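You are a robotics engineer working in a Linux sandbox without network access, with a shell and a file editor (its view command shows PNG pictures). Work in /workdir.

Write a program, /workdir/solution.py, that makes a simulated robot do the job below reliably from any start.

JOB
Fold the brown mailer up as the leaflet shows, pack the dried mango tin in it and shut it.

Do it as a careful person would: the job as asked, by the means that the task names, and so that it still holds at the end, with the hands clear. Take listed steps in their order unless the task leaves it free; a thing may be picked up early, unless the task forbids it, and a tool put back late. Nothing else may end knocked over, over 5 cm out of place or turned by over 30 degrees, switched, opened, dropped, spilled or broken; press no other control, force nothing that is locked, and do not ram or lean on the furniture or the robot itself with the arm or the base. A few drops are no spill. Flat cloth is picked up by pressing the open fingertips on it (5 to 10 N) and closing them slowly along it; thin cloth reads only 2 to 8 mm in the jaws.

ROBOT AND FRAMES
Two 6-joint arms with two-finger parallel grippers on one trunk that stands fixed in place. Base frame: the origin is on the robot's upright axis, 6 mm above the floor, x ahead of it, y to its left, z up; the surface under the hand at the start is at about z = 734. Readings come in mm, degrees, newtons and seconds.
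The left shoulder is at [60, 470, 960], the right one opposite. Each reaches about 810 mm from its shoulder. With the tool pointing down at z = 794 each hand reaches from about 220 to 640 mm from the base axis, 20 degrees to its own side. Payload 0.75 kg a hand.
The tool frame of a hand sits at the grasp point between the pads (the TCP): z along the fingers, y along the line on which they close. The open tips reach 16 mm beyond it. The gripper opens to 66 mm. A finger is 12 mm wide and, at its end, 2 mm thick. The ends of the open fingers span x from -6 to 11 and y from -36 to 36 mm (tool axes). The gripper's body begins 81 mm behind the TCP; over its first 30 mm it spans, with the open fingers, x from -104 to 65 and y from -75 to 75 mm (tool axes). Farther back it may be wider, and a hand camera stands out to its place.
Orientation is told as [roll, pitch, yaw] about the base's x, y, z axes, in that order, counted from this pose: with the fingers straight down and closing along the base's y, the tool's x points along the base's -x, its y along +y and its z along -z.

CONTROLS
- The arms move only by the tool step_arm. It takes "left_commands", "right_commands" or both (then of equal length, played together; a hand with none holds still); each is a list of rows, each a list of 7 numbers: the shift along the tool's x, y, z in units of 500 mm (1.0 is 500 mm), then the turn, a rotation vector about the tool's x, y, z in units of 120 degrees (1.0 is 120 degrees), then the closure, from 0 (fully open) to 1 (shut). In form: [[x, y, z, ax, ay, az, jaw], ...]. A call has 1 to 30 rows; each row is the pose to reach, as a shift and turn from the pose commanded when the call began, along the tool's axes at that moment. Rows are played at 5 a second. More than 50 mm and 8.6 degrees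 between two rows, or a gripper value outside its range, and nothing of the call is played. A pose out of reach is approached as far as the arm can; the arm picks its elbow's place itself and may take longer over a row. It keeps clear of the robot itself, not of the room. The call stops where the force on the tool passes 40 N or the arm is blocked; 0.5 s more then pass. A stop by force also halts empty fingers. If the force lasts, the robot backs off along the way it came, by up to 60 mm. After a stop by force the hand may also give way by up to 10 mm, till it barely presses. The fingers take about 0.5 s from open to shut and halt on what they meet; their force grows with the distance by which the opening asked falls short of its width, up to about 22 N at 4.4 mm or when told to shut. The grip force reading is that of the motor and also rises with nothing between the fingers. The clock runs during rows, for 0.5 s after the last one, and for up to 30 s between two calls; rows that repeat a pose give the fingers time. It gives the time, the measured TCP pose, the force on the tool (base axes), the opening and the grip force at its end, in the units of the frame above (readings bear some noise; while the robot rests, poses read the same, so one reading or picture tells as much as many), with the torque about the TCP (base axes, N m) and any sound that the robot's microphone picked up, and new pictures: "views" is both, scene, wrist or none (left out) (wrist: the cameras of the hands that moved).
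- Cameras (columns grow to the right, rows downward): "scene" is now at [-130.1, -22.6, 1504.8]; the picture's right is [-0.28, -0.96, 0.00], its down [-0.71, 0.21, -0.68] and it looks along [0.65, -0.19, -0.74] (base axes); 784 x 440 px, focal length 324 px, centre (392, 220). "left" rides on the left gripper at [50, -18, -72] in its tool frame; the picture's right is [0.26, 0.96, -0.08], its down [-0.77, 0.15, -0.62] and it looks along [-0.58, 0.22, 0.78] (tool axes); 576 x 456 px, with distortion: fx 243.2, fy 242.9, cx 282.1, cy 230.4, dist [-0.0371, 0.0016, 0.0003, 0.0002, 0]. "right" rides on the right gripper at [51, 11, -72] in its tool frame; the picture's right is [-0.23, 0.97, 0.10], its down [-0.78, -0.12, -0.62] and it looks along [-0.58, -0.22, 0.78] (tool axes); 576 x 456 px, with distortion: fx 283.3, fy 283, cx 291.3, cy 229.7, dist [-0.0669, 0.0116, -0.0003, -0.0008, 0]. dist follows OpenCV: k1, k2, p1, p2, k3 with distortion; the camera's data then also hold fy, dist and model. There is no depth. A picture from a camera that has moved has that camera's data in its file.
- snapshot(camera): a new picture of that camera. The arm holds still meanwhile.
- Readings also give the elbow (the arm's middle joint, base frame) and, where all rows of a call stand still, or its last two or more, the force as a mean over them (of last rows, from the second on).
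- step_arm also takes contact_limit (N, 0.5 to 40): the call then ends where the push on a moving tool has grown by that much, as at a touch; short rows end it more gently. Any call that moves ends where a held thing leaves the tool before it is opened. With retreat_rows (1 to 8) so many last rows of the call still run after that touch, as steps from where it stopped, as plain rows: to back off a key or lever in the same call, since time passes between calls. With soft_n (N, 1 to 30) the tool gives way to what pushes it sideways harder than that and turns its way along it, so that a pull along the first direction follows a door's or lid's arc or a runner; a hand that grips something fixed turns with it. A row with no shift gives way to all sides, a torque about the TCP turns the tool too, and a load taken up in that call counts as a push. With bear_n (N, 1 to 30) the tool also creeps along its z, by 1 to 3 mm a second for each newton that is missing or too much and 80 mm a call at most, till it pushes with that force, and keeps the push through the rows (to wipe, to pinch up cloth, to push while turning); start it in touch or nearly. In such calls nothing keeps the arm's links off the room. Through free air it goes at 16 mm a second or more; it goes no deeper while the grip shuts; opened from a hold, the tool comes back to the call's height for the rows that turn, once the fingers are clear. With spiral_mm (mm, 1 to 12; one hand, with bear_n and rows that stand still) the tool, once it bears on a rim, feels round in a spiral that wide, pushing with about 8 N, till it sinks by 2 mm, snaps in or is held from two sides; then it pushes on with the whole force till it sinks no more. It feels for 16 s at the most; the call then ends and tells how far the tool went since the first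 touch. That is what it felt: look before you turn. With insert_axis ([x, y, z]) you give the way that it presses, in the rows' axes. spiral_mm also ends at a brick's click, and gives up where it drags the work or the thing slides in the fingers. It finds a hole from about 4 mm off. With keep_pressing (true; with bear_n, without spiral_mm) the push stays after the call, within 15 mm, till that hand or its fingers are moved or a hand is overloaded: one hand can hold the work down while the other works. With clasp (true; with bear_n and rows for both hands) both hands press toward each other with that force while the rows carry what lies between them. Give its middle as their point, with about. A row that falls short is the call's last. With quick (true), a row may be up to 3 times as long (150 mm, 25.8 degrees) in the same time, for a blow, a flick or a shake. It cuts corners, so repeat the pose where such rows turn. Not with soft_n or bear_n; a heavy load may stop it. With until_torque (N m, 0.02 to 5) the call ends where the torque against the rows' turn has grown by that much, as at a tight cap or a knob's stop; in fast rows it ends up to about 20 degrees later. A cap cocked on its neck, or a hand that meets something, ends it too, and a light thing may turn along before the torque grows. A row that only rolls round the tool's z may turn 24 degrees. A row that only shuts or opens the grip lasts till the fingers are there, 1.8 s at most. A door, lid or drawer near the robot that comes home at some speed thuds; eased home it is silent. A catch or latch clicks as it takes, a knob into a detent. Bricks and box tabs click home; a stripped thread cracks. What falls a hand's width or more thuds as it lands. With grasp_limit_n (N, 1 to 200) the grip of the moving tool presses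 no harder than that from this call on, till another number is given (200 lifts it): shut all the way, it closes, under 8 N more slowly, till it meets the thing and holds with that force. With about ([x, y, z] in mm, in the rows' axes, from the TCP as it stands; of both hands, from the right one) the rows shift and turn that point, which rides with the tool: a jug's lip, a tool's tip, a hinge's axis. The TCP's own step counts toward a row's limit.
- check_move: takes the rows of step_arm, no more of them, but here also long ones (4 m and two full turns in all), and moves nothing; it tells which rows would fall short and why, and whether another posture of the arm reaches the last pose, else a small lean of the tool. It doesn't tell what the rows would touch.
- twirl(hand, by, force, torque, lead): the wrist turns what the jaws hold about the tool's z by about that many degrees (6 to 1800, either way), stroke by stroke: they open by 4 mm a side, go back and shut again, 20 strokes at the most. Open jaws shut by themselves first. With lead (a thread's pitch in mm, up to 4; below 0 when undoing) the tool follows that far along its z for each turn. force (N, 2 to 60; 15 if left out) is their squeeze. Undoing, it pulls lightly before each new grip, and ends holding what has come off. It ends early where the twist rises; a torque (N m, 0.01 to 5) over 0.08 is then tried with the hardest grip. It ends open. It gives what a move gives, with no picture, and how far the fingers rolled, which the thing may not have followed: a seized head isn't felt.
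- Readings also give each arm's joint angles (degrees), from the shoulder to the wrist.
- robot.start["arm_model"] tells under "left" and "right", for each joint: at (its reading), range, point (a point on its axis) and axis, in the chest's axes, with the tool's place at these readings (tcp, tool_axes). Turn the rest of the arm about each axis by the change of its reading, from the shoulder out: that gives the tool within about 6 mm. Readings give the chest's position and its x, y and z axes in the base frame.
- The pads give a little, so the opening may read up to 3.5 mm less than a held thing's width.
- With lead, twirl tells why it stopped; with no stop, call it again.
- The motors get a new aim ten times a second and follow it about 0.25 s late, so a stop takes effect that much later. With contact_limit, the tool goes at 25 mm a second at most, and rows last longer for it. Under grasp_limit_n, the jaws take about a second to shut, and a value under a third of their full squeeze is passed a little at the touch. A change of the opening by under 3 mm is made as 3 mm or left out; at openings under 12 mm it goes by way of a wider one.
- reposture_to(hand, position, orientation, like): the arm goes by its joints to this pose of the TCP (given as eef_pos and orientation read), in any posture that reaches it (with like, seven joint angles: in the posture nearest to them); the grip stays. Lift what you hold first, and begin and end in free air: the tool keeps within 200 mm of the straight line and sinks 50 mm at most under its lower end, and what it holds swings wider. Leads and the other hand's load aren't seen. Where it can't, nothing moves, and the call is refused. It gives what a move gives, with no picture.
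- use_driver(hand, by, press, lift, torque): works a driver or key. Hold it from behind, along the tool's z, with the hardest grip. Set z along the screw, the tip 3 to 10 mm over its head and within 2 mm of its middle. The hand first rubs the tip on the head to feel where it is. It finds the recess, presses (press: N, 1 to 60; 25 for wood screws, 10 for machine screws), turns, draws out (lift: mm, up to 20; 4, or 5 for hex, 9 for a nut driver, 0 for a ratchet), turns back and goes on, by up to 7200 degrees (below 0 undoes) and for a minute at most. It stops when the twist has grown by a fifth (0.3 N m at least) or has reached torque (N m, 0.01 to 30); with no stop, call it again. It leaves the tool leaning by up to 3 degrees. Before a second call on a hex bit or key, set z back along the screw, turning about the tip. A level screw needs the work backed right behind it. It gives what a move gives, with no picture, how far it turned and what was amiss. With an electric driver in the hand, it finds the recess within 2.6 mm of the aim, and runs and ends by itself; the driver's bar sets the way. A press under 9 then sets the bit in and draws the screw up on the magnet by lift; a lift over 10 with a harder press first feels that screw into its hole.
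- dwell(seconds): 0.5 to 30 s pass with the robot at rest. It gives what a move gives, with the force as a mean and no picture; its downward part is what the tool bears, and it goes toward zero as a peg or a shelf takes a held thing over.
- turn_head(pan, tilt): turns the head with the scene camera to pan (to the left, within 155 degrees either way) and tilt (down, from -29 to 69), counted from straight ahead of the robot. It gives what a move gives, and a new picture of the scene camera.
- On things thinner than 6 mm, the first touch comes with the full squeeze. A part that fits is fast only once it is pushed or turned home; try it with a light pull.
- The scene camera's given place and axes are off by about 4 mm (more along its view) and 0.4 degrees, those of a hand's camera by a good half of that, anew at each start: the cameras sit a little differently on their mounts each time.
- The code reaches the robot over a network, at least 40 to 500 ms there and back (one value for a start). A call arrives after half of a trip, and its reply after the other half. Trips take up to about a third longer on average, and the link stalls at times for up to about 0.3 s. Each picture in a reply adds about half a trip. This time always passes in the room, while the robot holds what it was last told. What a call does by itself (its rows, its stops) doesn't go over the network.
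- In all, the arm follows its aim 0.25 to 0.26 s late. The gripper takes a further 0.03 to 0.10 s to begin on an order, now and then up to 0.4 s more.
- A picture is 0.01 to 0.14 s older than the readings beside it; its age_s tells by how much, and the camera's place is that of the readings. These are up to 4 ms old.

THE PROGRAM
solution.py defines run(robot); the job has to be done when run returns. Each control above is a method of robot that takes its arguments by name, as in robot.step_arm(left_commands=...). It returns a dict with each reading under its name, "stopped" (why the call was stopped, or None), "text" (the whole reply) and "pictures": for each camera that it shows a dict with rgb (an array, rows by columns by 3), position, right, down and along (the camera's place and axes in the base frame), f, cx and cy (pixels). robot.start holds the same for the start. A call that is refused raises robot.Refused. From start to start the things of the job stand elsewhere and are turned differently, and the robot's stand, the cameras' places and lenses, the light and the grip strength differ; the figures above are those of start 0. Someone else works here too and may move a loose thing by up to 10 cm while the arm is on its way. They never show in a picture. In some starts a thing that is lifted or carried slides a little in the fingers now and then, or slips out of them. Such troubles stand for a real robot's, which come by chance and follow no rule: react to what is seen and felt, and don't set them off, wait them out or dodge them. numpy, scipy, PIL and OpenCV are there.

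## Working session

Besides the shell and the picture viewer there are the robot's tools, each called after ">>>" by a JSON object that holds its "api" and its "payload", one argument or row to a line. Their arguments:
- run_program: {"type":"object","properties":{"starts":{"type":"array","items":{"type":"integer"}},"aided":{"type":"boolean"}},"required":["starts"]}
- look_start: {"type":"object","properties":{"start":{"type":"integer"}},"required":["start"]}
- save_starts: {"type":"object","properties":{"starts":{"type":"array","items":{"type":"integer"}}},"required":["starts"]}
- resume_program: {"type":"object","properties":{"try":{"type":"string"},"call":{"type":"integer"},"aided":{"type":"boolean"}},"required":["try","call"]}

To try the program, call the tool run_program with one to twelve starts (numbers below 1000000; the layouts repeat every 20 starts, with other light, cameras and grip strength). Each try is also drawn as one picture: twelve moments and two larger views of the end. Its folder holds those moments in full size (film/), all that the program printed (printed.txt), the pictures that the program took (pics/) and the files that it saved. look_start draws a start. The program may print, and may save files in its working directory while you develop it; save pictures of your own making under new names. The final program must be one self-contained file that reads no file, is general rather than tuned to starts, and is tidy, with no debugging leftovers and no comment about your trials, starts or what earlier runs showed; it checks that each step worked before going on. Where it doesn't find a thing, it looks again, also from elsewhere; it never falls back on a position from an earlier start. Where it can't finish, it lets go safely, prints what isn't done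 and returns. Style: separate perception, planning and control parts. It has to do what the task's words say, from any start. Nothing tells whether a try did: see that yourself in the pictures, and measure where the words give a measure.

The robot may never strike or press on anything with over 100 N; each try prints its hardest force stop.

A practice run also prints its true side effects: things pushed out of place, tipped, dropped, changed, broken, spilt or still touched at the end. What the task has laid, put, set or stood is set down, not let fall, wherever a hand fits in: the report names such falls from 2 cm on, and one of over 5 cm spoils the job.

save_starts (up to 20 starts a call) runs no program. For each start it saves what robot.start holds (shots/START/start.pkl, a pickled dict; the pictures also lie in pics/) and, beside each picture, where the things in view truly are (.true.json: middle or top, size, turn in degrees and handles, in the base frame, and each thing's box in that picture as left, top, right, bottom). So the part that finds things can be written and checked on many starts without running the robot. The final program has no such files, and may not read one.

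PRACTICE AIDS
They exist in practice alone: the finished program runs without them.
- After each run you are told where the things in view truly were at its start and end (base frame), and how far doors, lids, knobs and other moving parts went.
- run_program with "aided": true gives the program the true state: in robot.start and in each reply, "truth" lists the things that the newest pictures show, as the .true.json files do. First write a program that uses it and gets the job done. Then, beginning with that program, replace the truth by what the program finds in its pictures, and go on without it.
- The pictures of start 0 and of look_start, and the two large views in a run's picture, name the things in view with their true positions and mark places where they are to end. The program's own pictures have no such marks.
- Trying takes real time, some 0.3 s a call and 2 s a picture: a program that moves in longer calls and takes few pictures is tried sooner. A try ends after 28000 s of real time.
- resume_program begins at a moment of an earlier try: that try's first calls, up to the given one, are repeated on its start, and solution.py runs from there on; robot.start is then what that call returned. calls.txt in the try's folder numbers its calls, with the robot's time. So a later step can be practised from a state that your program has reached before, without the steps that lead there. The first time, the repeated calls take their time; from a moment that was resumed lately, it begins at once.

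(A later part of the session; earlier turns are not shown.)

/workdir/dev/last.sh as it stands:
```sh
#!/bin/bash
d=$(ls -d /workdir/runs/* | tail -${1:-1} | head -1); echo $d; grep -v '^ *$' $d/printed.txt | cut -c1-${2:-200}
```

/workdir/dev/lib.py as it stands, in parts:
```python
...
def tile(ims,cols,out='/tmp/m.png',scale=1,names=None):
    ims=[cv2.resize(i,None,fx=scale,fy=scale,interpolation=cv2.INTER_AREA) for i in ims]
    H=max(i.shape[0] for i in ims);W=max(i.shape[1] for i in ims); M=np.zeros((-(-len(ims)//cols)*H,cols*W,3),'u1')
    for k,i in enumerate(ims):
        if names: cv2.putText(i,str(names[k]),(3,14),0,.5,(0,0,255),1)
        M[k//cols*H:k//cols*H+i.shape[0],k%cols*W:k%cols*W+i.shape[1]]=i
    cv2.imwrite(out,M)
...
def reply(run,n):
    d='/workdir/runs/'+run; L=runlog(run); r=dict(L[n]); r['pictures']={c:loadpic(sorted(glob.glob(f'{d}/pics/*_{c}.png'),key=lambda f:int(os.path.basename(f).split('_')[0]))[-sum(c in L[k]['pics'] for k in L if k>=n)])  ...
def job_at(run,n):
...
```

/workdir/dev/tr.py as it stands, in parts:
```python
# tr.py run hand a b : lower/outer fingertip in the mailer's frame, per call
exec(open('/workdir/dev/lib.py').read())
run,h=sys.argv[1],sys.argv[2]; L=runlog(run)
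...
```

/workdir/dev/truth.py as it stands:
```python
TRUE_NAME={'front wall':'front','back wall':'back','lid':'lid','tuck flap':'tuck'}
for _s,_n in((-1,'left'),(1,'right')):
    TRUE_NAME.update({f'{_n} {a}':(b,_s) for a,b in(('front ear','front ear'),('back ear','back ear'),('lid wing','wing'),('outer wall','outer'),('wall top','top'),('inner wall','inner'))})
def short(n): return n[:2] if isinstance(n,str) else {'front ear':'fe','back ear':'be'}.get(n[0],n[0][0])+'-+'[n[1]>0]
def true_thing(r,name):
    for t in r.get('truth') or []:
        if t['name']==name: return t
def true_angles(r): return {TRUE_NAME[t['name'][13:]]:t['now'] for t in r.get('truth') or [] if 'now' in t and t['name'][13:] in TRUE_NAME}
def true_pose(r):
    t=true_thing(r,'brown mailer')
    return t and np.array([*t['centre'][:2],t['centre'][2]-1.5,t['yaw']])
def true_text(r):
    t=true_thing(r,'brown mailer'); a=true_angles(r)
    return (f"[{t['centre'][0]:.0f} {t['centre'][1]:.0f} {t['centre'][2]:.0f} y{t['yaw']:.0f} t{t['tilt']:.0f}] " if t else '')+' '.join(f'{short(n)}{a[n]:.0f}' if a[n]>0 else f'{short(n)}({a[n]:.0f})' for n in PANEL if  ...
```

```bash
cd /workdir && dev/last.sh 1 220 | sed -E 's/ (fe|be|o|t|i)[-+][0-9]+//g'
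```

```text
/workdir/runs/064_start0
#206 575s r(152,84,102)e(-2,-4,-3)w7 F(1,-4,2) | [381 13 735 y-87 t0] fr90 ba89 li(-13) tu50
#207 578s l(-5,-9,27)e(-1,1,-2)w0 F(-6,-3,2) | [381 13 735 y-87 t0] fr90 ba89 li(-13) tu50
#208 579s look q0.89 [376 10 736 y-87] fr89 ba89 li(-12) tu49 | [381 13 735 y-87 t0] fr90 ba89 li(-13) tu50
#209 582s l(-2,-7,6)e(2,3,6)w0 F(-10,-5,13) | [383 10 735 y-87 t0] fr90 ba89 li(-13) tu50
#210 584s l(-1,-8,5)e(3,2,1)w0 F(9,6,20) | [383 9 735 y-87 t0] fr90 ba89 li(-13) tu50
#211 586s l(-4,-9,4)e(0,1,0)w0 F(-1,-1,18) | [382 11 735 y-87 t0] fr90 ba89 li(-16) tu50
#212 587s look q0.79 [376 10 736 y-87] fr89 ba89 li(-17) tu49 | [382 11 735 y-87 t0] fr90 ba89 li(-16) tu50
#213 589s l(-3,-8,5)e(1,2,1)w0 F(-5,-3,22) r(138,91,100)e(-1,-1,-1)w7 F(3,-6,3) | [382 11 735 y-87 t0] fr90 ba89 li(-17) tu50
#214 592s l(-3,-9,5)e(1,1,1)w0 F(-4,-3,22) r(107,95,101)e(2,3,-1)w7 F(3,-5,3) | [382 11 735 y-87 t0] fr90 ba89 li(-17) tu50 w+4
#215 593s l(-4,-8,5)e(0,2,1)w0 F(-3,-5,23) r(104,81,105)e(-5,-4,1)w7 F(-3,10,-5) | [382 11 735 y-87 t0] fr90 ba88 li(-14) tu50 w+23
#216 594s l(-3,-9,5)e(1,1,1)w0 F(-2,-3,19) r(104,72,107)e(-7,-5,0)w7 F(-2,10,-5) | [382 11 735 y-87 t0] fr90 ba88 li(-13) tu50 w+32
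#217 596s l(-3,-9,5)e(1,1,1)w0 F(-3,-4,17) r(107,66,109)e(-4,-3,0)w6 F(-2,11,-7) | [382 10 735 y-88 t0] fr90 ba88 li(-12) tu50 w+34
#218 597s l(-3,-10,5)e(1,0,1)w0 F(4,2,14) r(103,57,112)e(-5,-3,0)w6 F(0,9,-5) | [381 10 735 y-88 t0] fr90 ba88 li(-12) tu50 w+57
#219 599s l(-3,-10,5)e(1,0,1)w0 F(4,2,12) r(93,45,115)e(-9,-9,1)w6 F(-2,7,-4) | [381 10 735 y-88 t0] fr90 ba88 li(-13) tu50 w+83
#220 600s l(-3,-9,5)e(1,1,1)w0 F(2,2,11) r(87,40,117)e(-8,-8,1)w6 F(0,7,-4) | [381 10 735 y-88 t0] fr90 ba88 li(-13) tu50 w+93
#221 602s l(-3,-10,5)e(1,0,1)w0 F(0,3,11) r(76,36,117)e(-9,-8,0)w7 F(-2,6,-4) | [381 10 735 y-88 t0] fr90 ba88 li(-14) tu50 w+110
#222 603s l(-3,-10,5)e(1,0,1)w0 F(1,2,13) r(69,37,118)e(-8,-7,0)w7 F(0,5,-4) | [381 10 735 y-88 t0] fr90 ba88 li(-16) tu50 w+119
#223 604s l(-3,-9,5)e(1,0,1)w0 F(2,4,16) r(65,44,119)e(-5,-4,1)w7 F(-1,3,-3) | [381 10 735 y-88 t0] fr90 ba88 li(-18) tu50 w+127
#224 606s l(-3,-9,5)e(1,0,1)w0 F(1,3,20) r(59,52,117)e(-3,-1,0)w7 F(4,-4,2) | [381 10 735 y-88 t0] fr90 ba88 li(-20) tu50 w+141
#225 607s l(-3,-9,5)e(1,0,1)w0 F(2,2,23) r(55,61,115)e(0,0,-1)w7 F(4,-6,3) | [381 10 735 y-88 t0] fr90 ba88 li(-22) tu50 w+153
#226 609s l(-3,-9,5)e(1,0,1)w0 F(4,4,21) r(50,70,109)e(1,0,-2)w7 F(4,-7,3) | [381 10 735 y-88 t0] fr90 ba88 li(-23) tu50 w+172
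#227 612s l(-3,-10,5)e(1,0,1)w0 F(1,1,22) r(127,41,119)e(-2,0,1)w7 F(-3,6,-5) | [381 10 735 y-88 t0] fr90 ba89 li(-15) tu50 w+91
#228 614s l(-4,-10,5)e(0,0,1)w0 F(10,5,11) | [381 11 735 y-88 t0] fr90 ba89 li(-14) tu50 w+91
#229 616s l(-4,-12,67)e(0,-2,-2)w0 F(0,0,-4) | [381 11 735 y-88 t0] fr90 ba89 li(-14) tu50 w+91
#230 617s look q0.74 [376 8 736 y-88] fr89 ba89 li(-25) tu49 w+89 | [381 11 735 y-88 t0] fr90 ba89 li(-14) w+91
#233 630s look q0.62 [376 8 736 y-88] fr89 ba89 li(-25) tu49 w+89 | [381 11 735 y-88 t0] fr90 ba89 li(-14) tu50 w+91
#237 637s look q0.87 [376 8 736 y-88] fr90 ba89 li(-16) tu49 w+89 | [382 13 735 y-88 t0] fr90 ba89 li(-16) tu50 w+91
#255 664s look q0.94 [376 9 736 y-87] fr90 ba89 li(-14) tu49 w-88 w+89 | [381 12 735 y-87 t0] fr90 ba89 li(-14) w-87 w+91
#257 670s look q0.88 [376 9 736 y-87] fr90 ba89 li(-14) tu49 w-88 w+90 | [381 12 735 y-87 t0] fr90 ba89 li(-14) tu50 w-87 w+91
```

```bash
cd /workdir && cat src/45_find.py; python3 - <<'E'
exec(open('/workdir/dev/lib.py').read())
r=reply('064_start0',257); tile([r['pictures'][c]['rgb'][...,::-1][::(1 if c=='scene' else -1),::(1 if c=='scene' else -1)].copy() for c in ('scene','right')],2)
E
```

```text
# ======================================================================================
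# Perception: finding things from scratch
# ======================================================================================
TABLE_HEIGHT = 740
CELL = 5
MAP_X, MAP_Y = np.arange(50, 1100, CELL), np.arange(-750, 800, CELL)
TIN = np.array([120, 56, 34.])
TIN_BOX = np.array([[[-.5, -.5, 0], [.5, .5, 1]]]) * TIN
LEAFLET = np.array([[(0, -210, -50), (195, 210, 130)], [(45, -210, 130), (150, 210, 270)]], float)
FINGER_EDGES = np.array([[(-13.6, 2.3, -25), (-4.85, 0, 0)], [(-4.85, 0, 0), (4.85, 0, 0)],
                         [(4.85, 2.5, 0), (9.9, 13.3, -25)]])


def grown(mask, radius):
    return cv2.dilate(np.uint8(mask), cv2.getStructuringElement(cv2.MORPH_ELLIPSE, (2 * radius + 1,) * 2)) > 0


def map_points(height):
    return grid(MAP_X, MAP_Y, [height]).reshape(len(MAP_X), len(MAP_Y), 3)


def from_above(view, height):
    """The picture's log colours on the map of the table, and which cells it shows."""
    points = map_points(height)
    return sample(view.logs, view.project(points)), view.sees(points.reshape(-1, 3)).reshape(points.shape[:2])


def find_fingers(view, belief, reply):
    """Learn where the camera sits on its hand from the outline of the open fingers."""
    hand, shares = view.name, np.linspace(.15, .85, 8)[:, None]
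    edges = FINGER_EDGES + Y * reply[hand + '_width'] / 2
    edges = np.vstack([edges, edges * [1, -1, 1]])
    local = (edges[:, :1] + (edges[:, 1:] - edges[:, :1]) * shares).reshape(-1, 3)
    R = tool_axes(reply[hand + '_orientation'])
    points = reply[hand + '_eef_pos'] + (local + TIP) @ R.T
    view.correct(np.zeros(6))
    along = view.project(points + .01 * np.repeat(edges[:, 1] - edges[:, 0], 8, 0) @ R.T) - view.project(points)
    normals = unit(along)[:, ::-1] * [1, -1] * np.sign(local[:, 1:2])
    shift = np.zeros(3)
    for step, blur in ((2, 2.), (.5, 1.), (.15, 1.)):
        trials = shift + grid(*[np.arange(-4, 5) * step] * 3)
        rise = dot(sample(slopes(view.lightness, blur), view.project(points - (trials @ R.T)[:, None])), normals)
        scores = np.tanh(rise * 5 * blur).mean(1) - .002 * dot(trials, trials) / 2.5 ** 2
        shift = trials[scores.argmax()]
    if scores.max() > .3:
        H = np.zeros((3, len(belief.x)))
        H[:, belief.part[hand, 'mount']] = R.T @ view.matrix[:3, belief.part[hand, 'mount']]
        belief.absorb(H, np.eye(3) / .5 ** 2, (shift - H @ belief.x) / .5 ** 2)
    return scores.max() > .3


def redder_than_table(view, height, margin):
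    """A map that is 1 where the picture is clearly redder than the table, -1 on the table, 0 if unknown."""
    logs, seen = from_above(view, height)
    seen &= logs[..., 1] < max(view.logs[..., 1].max() - .05, np.median(logs[seen, 1]) + .1)
    redness = logs[..., 0] - logs[..., 1]
    ahead = seen & (norm(map_points(0) - [420, 0, 0], axis=-1) < 350)
    return np.clip((redness - np.percentile(redness[ahead], 25)) / margin - 1, -1, 1) * seen


def match_shape(scores, yaws, template):
    """The x, y and yaw at which a template, a function of points in its own frame, best fits a map."""
    window, best = grid(*[np.arange(-60, 61) * CELL] * 2, [0]).reshape(121, 121, 3), (-np.inf,)
    for yaw in yaws:
        fits = cv2.matchTemplate(np.float32(np.pad(scores, 60)), np.float32(template(window @ about(Z, yaw))),
                                 cv2.TM_CCORR)
        row, column = np.unravel_index(fits.argmax(), fits.shape)
        best = max(best, (fits.max(), MAP_X[row], MAP_Y[column], yaw))
    return np.array(best[1:], float)


def find_blank(view, height):
    def template(points):
        shape = panel_at(points) < 255
        inner, outer = shape & grown(~shape, 5), ~shape & grown(shape, 5)
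        return shape / shape.sum() + inner / inner.sum() - 2 * outer / outer.sum()

    return match_shape(redder_than_table(view, height, .08), range(-180, 180, 3), template)


def find_leaflet(view, height, table, blank, yaw):
    """The middle of the leaflet's lower edge, and the direction in which it leans back."""
    def template(points):
        back, aside = points[..., 0], abs(points[..., 1])
        sheet = (back > 0) & (aside < LEAFLET[0, 1, 1])
        return sheet * (.3 + (back < 50)) - (~sheet & (abs(back) < 50) & (aside < 270))

    scores = np.where(blank, -1, redder_than_table(view, height, .05)) * table
    return match_shape(scores, yaw + np.arange(-24, 25, 2), template)


def on_table(place, height, points):
    """Where points of a thing lie that stands at place: x, y, yaw."""
    return points @ np.swapaxes(about(Z, place[..., 2]), -1, -2) + (place * [1, 1, 0] + Z * height)[..., None, :]


def tin_corners(place, height):
    return on_table(place, height, grid([-.5, .5], [-.5, .5], [0, 1]) * TIN)


def tin_scores(view, places, height, orange, blur):
    """How well a tin at each place fits: a fall in redness round its outline, and orange on its sides."""
    feet = np.vstack([grid(np.linspace(-48, 48, 7), [-28, 28], [0]), grid([-60, 60], np.linspace(-18, 18, 4), [0])])
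    outward = np.trunc(feet / TIN * 2)
    feet, outward = on_table(places, height, feet), on_table(places * Z, 0, outward)
    facing = np.maximum(dot(unit(view.eye - feet), outward), 0)
    rim = feet + Z * TIN[2] * (facing == 0)[..., None]
    pixels = view.project(rim)
    normals = unit(view.project(rim + np.cross(Z, outward)) - pixels)[..., ::-1] * [-1, 1]
    outline = view.edge_strength(pixels, normals, np.array(True), blur, contrast=2)
    sides = sum(sample(orange, view.project(feet + Z * z)) for z in (8, 24)) / 2
    label = sample(orange, view.project(on_table(places, height, grid([-40, 0, 40], [-12, 12], [TIN[2]]))))
    return outline.mean(1) + .3 * dot(sides, facing) / (facing.sum(1) + .5) - .6 * label.mean(1)


def orange_spots(view, height, allowed):
    """How orange each pixel is, and the places over allowed cells of the map that are most so."""
    rgb, cells = view.rgb / view.white, map_points(height + TIN[2] / 2)[allowed]
    orange = 1.5 * rgb[..., 0] - .5 * rgb[..., 1] - 1.7 * rgb[..., 2]
    pixels, spots = view.project(cells), []
    strength = sample(cv2.GaussianBlur(orange, (0, 0), 1), pixels[:, None])[:, 0] * view.inside(pixels)
    top = max(strength.max(), .15)
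    while len(spots) < 3 and strength.max() > max(.05, .3 * top):
        spots.append(cells[strength.argmax()] * [1, 1, 0])
        strength[norm((cells - spots[-1])[:, :2], axis=1) < 130] = 0
    return np.clip(orange / top, 0, 1), spots


def find_tin(views, height, allowed):
    """x, y and yaw of the tin, or None."""
    oranges, spots = zip(*(orange_spots(view, height, allowed) for view in views))

    def best_near(place, step, count):
        trials = place + grid(*[np.arange(-count, count + 1) * step] * 3) * [1, 1, 1.3]
        middle, total, weight = place * [1, 1, 0] + Z * height, np.zeros(len(trials)), .1
        for view, orange in zip(views, oranges):
            pixel = norm(middle - view.eye) / view.data['f']
            share = view.sees(tin_corners(place, height)).mean() * 3 / max(pixel, 1)
            if share:
                total += share * tin_scores(view, trials, height, orange, max(1., round(.6 * step / pixel)))
                weight += share
        return total.max() / weight, tuple(trials[total.argmax()])

    found = [best_near(np.array(best_near(spot, 9, 7)[1]), 2.5, 4) for spot in sum(spots, [])]
    score, place = best_near(np.array(max(found)[1]), .7, 4) if found else (0, None)
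    return np.array(place) if score > .4 else None


def table_top(votes):
    """The turned rectangle of the map that holds the most votes, its far long side left open, and its yaw."""
    cells, best = map_points(0)[::2, ::2].reshape(-1, 3), (-np.inf,)
    for yaw in np.arange(-90, 90, 1.5):
        bins = np.int32((cells @ about(Z, yaw))[:, :2] / 10 + 150.5)
        table = np.bincount(bins @ [300, 1], votes[::2, ::2].ravel(), 300 * 300).reshape(300, 300)
        sums = np.cumsum(np.cumsum(table, 0), 1)
        sums = sums[50:] - sums[:-50]
        totals = sums - np.minimum.accumulate(sums, 1)
        front, left = np.unravel_index(totals.argmax(), totals.shape)
        best = max(best, (totals.max(), yaw, front + 1, sums[front, :left + 1].argmin() + 1, left + 1))
    _, yaw, front, right, left = best
    bins = map_points(0) @ about(Z, yaw) / 10 + 150.5
    return (bins[..., 0] >= front) & (bins[..., 1] >= right) & (bins[..., 1] < left), yaw


class Site:
    """Where the table top is, and where the leaflet stands on it."""

    def __init__(self, views, mailer):
        height = mailer.origin[2]
        blank = panel_at(mailer.local(map_points(height))) < 255
        votes = sum(self.table_votes(view, height, blank) * (1 if view.name == 'scene' else .3) for view in views)
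        near = norm(map_points(0) - [250, 0, 0], axis=-1) < 650
        table, yaw = table_top((np.where(blank, 0, votes) - .02) * near)
        self.leaflet = find_leaflet(next(view for view in views if view.name == 'scene'), height, table, blank, yaw)
        inner, outer = (cv2.distanceTransform(np.uint8(part), cv2.DIST_L2, 5) for part in (table, ~table))
        self.depth = np.clip(inner - outer, -200, 200) * CELL
        self.free = table & near & (self.from_leaflet(map_points(0), 0) > 20) & (MAP_X[:, None] < 700)

    @staticmethod
    def table_votes(view, height, blank):
        """1 where the map has the tint of the table round the blank, -1 where not, 0 in glare or hidden."""
        logs, seen = from_above(view, height)
        logs = cv2.GaussianBlur(logs, (0, 0), 1)
        tint, ring = logs[..., ::2] - logs[..., 1:2], seen & grown(blank, 16) & ~grown(blank, 3)
        if ring.sum() < 200:
            return 0
        ring &= tint[..., 0] < np.percentile(tint[ring, 0], 60)
        unlike = norm((tint - np.median(tint[ring], 0)) / [.09, .12], axis=-1)
        light = logs[..., 1] - np.median(logs[ring, 1])
        votes = np.clip(3 - 3 * np.maximum(unlike, -light / .6), -1, 1)
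        return np.where(light > .05, np.maximum(votes, 0), votes) * seen

    def inland(self, points):
        """How far points lie inside the table's edge."""
        cells = (points[..., 1::-1] - [MAP_Y[0], MAP_X[0]]) / CELL
        return sample(self.depth, cells.reshape(-1, 1, 2)).reshape(points.shape[:-1])

    def from_leaflet(self, points, height):
        return box_distance((points - np.r_[self.leaflet[:2], height]) @ about(Z, self.leaflet[2]), LEAFLET)
```

View /tmp/m.png

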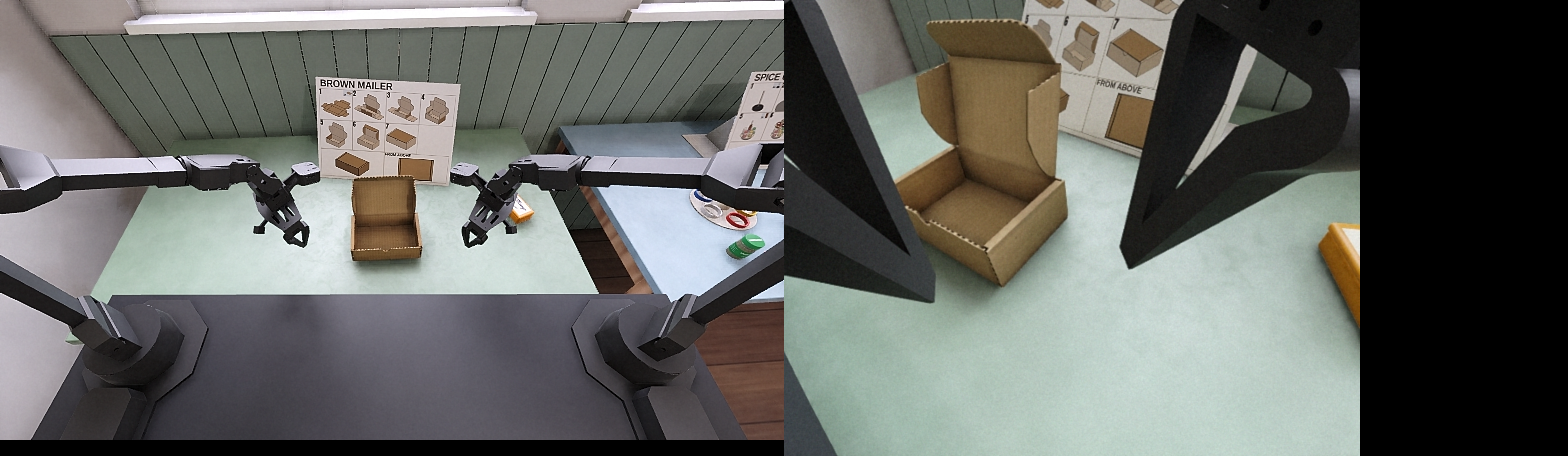

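```bash
cd /workdir && wc -l src/*.py && ls dev && cat src/10_base.py src/20_mailer.py
```

```text
   73 src/10_base.py
  155 src/20_mailer.py
   91 src/30_arm.py
  315 src/40_belief.py
  201 src/45_find.py
   47 src/47_eyes.py
  213 src/50_plan.py
  181 src/55_choose.py
  171 src/60_control.py
  321 src/70_job.py
 1768 total
base0.py
camu.py
crop.py
ctl0.py
e_back.py
e_side.py
exp0.py
fits.pkl
harness.py
kin0.py
last.sh
lib.py
meanimg.py
mk.sh
model0.py
mont.py
outline.py
st.py
sub.py
survey.py
t1.py
t10.py
t11.py
t12.py
t2.py
t3.py
t4.py
t5.py
t6.py
t7.py
t8.py
t9.py
tr.py
truth.py
"""Fold the mailer, pack the tin and shut the lid.  Units: mm, degrees, newtons.

Parts: models (mailer, arm), perception, planning, control, and the job itself.
"""
import re
from collections import namedtuple
from copy import copy
from functools import lru_cache
from itertools import product

import cv2
import numpy as np
from scipy.spatial.transform import Rotation

X, Y, Z = np.eye(3)
RAD = np.pi / 180
norm = np.linalg.norm


def sin(angle):
    return np.sin(np.radians(angle))


def cos(angle):
    return np.cos(np.radians(angle))


def atan2(y, x):
    return np.degrees(np.arctan2(y, x))


def acos(value):
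    return np.degrees(np.arccos(np.clip(value, -1, 1)))


def wrap(angle, period=360):
    return (angle + period / 2) % period - period / 2


def unit(vector):
    return vector / np.maximum(norm(vector, axis=-1, keepdims=True), 1e-9)


def dot(a, b):
    return (a * b).sum(-1)


def turn(vector):
    """Rotation matrices of rotation vectors."""
    vector = np.asarray(vector, float)
    return Rotation.from_rotvec(vector.reshape(-1, 3) * RAD).as_matrix().reshape(vector.shape + (3,))


def about(axis, angle):
    return turn(np.multiply.outer(angle, axis))


def turn_between(first, second):
    return Rotation.from_matrix(second @ first.T).as_rotvec() / RAD


def apply(matrix, vector):
    return (matrix @ np.asarray(vector, float)[..., None])[..., 0]


def grid(*axes):
    return np.stack(np.meshgrid(*axes, indexing='ij'), -1).reshape(-1, len(axes)).astype(float)


class Setback(Exception):
    """A step did not go as planned; it may be tried again."""


# ======================================================================================
# Model of the mailer.  Its frame: origin on the table under the middle of the floor,
# u along the front wall, v toward the lid.  Side -1 is at negative u, side +1 opposite.
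# ======================================================================================
CARD = 3.0
Panel = namedtuple('Panel', 'parent pivot out outline')


def rectangle(u0, u1, v0, v1):
    return [(u0, v0), (u1, v0), (u1, v1), (u0, v1)]


def mirrored(outline, su=1, sv=1):
    return [(su * u, sv * v) for u, v in outline[::su * sv]]


def cut_pattern():
    """The panels of the flat blank, each with its crease and its outline, parents first."""
    notch = [(0.1, -100), (5.5, -101.5), (9.5, -105.5), (11, -111.3), (87.4, -111.3), (87.4, -56.5)]
    tuck = [(75, 219), (74.6, 246), (72.6, 253.7), (68.7, 259.3), (63, 263.2), (54.5, 266.3)]
    ear = [(87.4, 59.6), (135.5, 59.6), (139.5, 64), (139.5, 93), (113, 106.5), (87.4, 108.5)]
    wing = [(79.5, 113), (89, 116), (99, 123.5), (107, 132.5), (114.5, 143.5), (123, 159), (123, 197),
            (79.5, 213)]
    inner = [(202, 18.7), (205, 21.2), (205, 39), (202, 41.4), (202, 51.3), (150.7, 54.2)]
    rows = [('floor', None, 0, Y, rectangle(-90.7, 90.7, -56.5, 56.5)),
            ('front', 'floor', 56.5, -Y, notch + mirrored(notch, -1)),
            ('back', 'floor', 56.5, Y, rectangle(-87.4, 87.4, 56.5, 109.5)),
            ('lid', 'back', 109.5, Y, rectangle(-79.5, 79.5, 109.5, 219)),
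            ('tuck', 'lid', 219, Y, tuck + mirrored(tuck, -1))]
    for s in (-1, 1):
        rows += [(('front ear', s), 'front', 87.4, s * X, mirrored(ear, s, -1)),
                 (('back ear', s), 'back', 87.4, s * X, mirrored(ear, s)),
                 (('wing', s), 'lid', 79.5, s * X, mirrored(wing, s)),
                 (('outer', s), 'floor', 90.7, s * X, mirrored(rectangle(90.7, 143.8, -57.8, 57.8), s)),
                 (('top', s), ('outer', s), 143.8, s * X, mirrored(rectangle(143.8, 150.7, -53.9, 53.9), s)),
                 (('inner', s), ('top', s), 150.7, s * X, mirrored(mirrored(inner, 1, -1) + inner, s))]
    index = {row[0]: k for k, row in enumerate(rows)}
    return index, [Panel(index.get(parent), out * reach + Z * CARD / 2, out, np.array(outline, float))
                   for _, parent, reach, out, outline in rows]


PANEL, PANELS = cut_pattern()
N_MAILER = 3 + len(PANELS)
SLOTS = [np.array(mirrored(rectangle(81.2, 85.8, 18.2, 42), su, sv)[::-1]) for su in (-1, 1) for sv in (-1, 1)]
SHEET_ORIGIN, SHEET_SCALE = np.array([-220, -130]), 4


def draw_sheet():
    sheet = np.full((420 * SHEET_SCALE, 440 * SHEET_SCALE), 255, np.uint8)
    for k, outline in [(k, panel.outline) for k, panel in enumerate(PANELS)] + [(255, slot) for slot in SLOTS]:
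        cv2.fillPoly(sheet, [np.int32(np.round((outline - SHEET_ORIGIN) * SHEET_SCALE))], k)
    return sheet


SHEET = draw_sheet()


def panel_at(points):
    """Which panel lies at these places of the flat blank (255: none)."""
    cell = np.clip((points[..., :2] - SHEET_ORIGIN) * SHEET_SCALE + .5, 0, np.array(SHEET.shape[::-1]) - 1)
    return SHEET[cell[..., 1].astype(int), cell[..., 0].astype(int)]


def sample_edges(spacing=5):
    """Points along all outlines: their panel, their place on the blank and their outward normal."""
    rows = []
    for k, outline in [(k, panel.outline) for k, panel in enumerate(PANELS)] + [(0, slot) for slot in SLOTS]:
        for a, b in zip(outline, np.roll(outline, -1, 0)):
            count, (du, dv) = int(norm(b - a) / spacing), unit(b - a)
            rows += [(k, *(a + (b - a) * (i + .5) / count), CARD / 2, dv, -du, 0) for i in range(count)]
    rows = np.array(rows)
    return rows[:, 0].astype(int), rows[:, 1:4], rows[:, 4:]


def sample_faces(spacing=12):
    points = grid(np.arange(-198, 199, spacing), np.arange(-106, 265, spacing), [CARD / 2])
    points = points[panel_at(points) < 255]
    return panel_at(points).astype(int), points


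def lineage():
    """[i, k] tells whether the crease of panel k moves panel i."""
    moved = np.eye(len(PANELS), dtype=bool)
    for k, panel in enumerate(PANELS[1:], 1):
        moved[k] |= moved[panel.parent]
    return moved


EDGE_PANEL, EDGE_POINT, EDGE_NORMAL = sample_edges()
FACE_PANEL, FACE_POINT = sample_faces()
MOVED_BY = lineage()
PIVOTS = np.array([panel.pivot for panel in PANELS])
AXES = np.cross([panel.out for panel in PANELS], Z)


def crease(name):
    """Where a crease's angle is kept in a mailer's state."""
    return 3 + PANEL[name]


class Mailer:
    """The mailer in one state: x, y, table height, yaw, then the angles of all creases."""

    def __init__(self, state):
        self.state = state = np.array(state[:N_MAILER], float)
        self.origin, self.yaw = state[:3], state[3]
        bends = turn(AXES * state[3:, None])
        self.R, self.t = np.empty_like(bends), np.empty_like(PIVOTS)
        self.R[0], self.t[0] = about(Z, self.yaw), self.origin
        for k, panel in enumerate(PANELS[1:], 1):
            self.R[k] = self.R[panel.parent] @ bends[k]
            self.t[k] = self.t[panel.parent] + (self.R[panel.parent] - self.R[k]) @ panel.pivot
        self.axes = self.R[0]

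    def __getitem__(self, name):
        return self.state[crease(name)]

    def bent(self, angles):
        state = self.state.copy()
        for name, angle in angles.items():
            state[crease(name)] = angle
        return Mailer(state)

    def placed(self, x, y, yaw):
        return Mailer(np.r_[x, y, self.state[2], yaw, self.state[4:]])

    def unplaced(self):
        return Mailer(np.r_[0, 0, 0, 0, self.state[4:]])

    def locate(self, panels, points):
        """Where places of the flat blank are now."""
        return apply(self.R[panels], points) + self.t[panels]

    def world(self, points):
        return np.asarray(points, float) @ self.axes.T + self.origin

    def local(self, points):
        return (points - self.origin) @ self.axes

    def surface(self):
        return np.vstack([self.locate(FACE_PANEL, FACE_POINT), self.locate(EDGE_PANEL, EDGE_POINT)[::2]])

    def cast(self, eye, rays):
        """The distance and the panel of the first card that each ray meets."""
        starts = np.einsum('kji,kj->ki', self.R, eye - self.t)[:, None]
        ways = rays @ self.R
        depth = (CARD / 2 - starts[..., 2]) / np.where(abs(ways[..., 2]) < 1e-6, 1e-6, ways[..., 2])
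        hit = panel_at(starts + depth[..., None] * ways) == np.arange(len(PANELS))[:, None]
        depth = np.where(hit & (depth > 0), depth, np.inf)
        return depth.min(0), depth.argmin(0)


FLAT = Mailer(np.zeros(N_MAILER))
```

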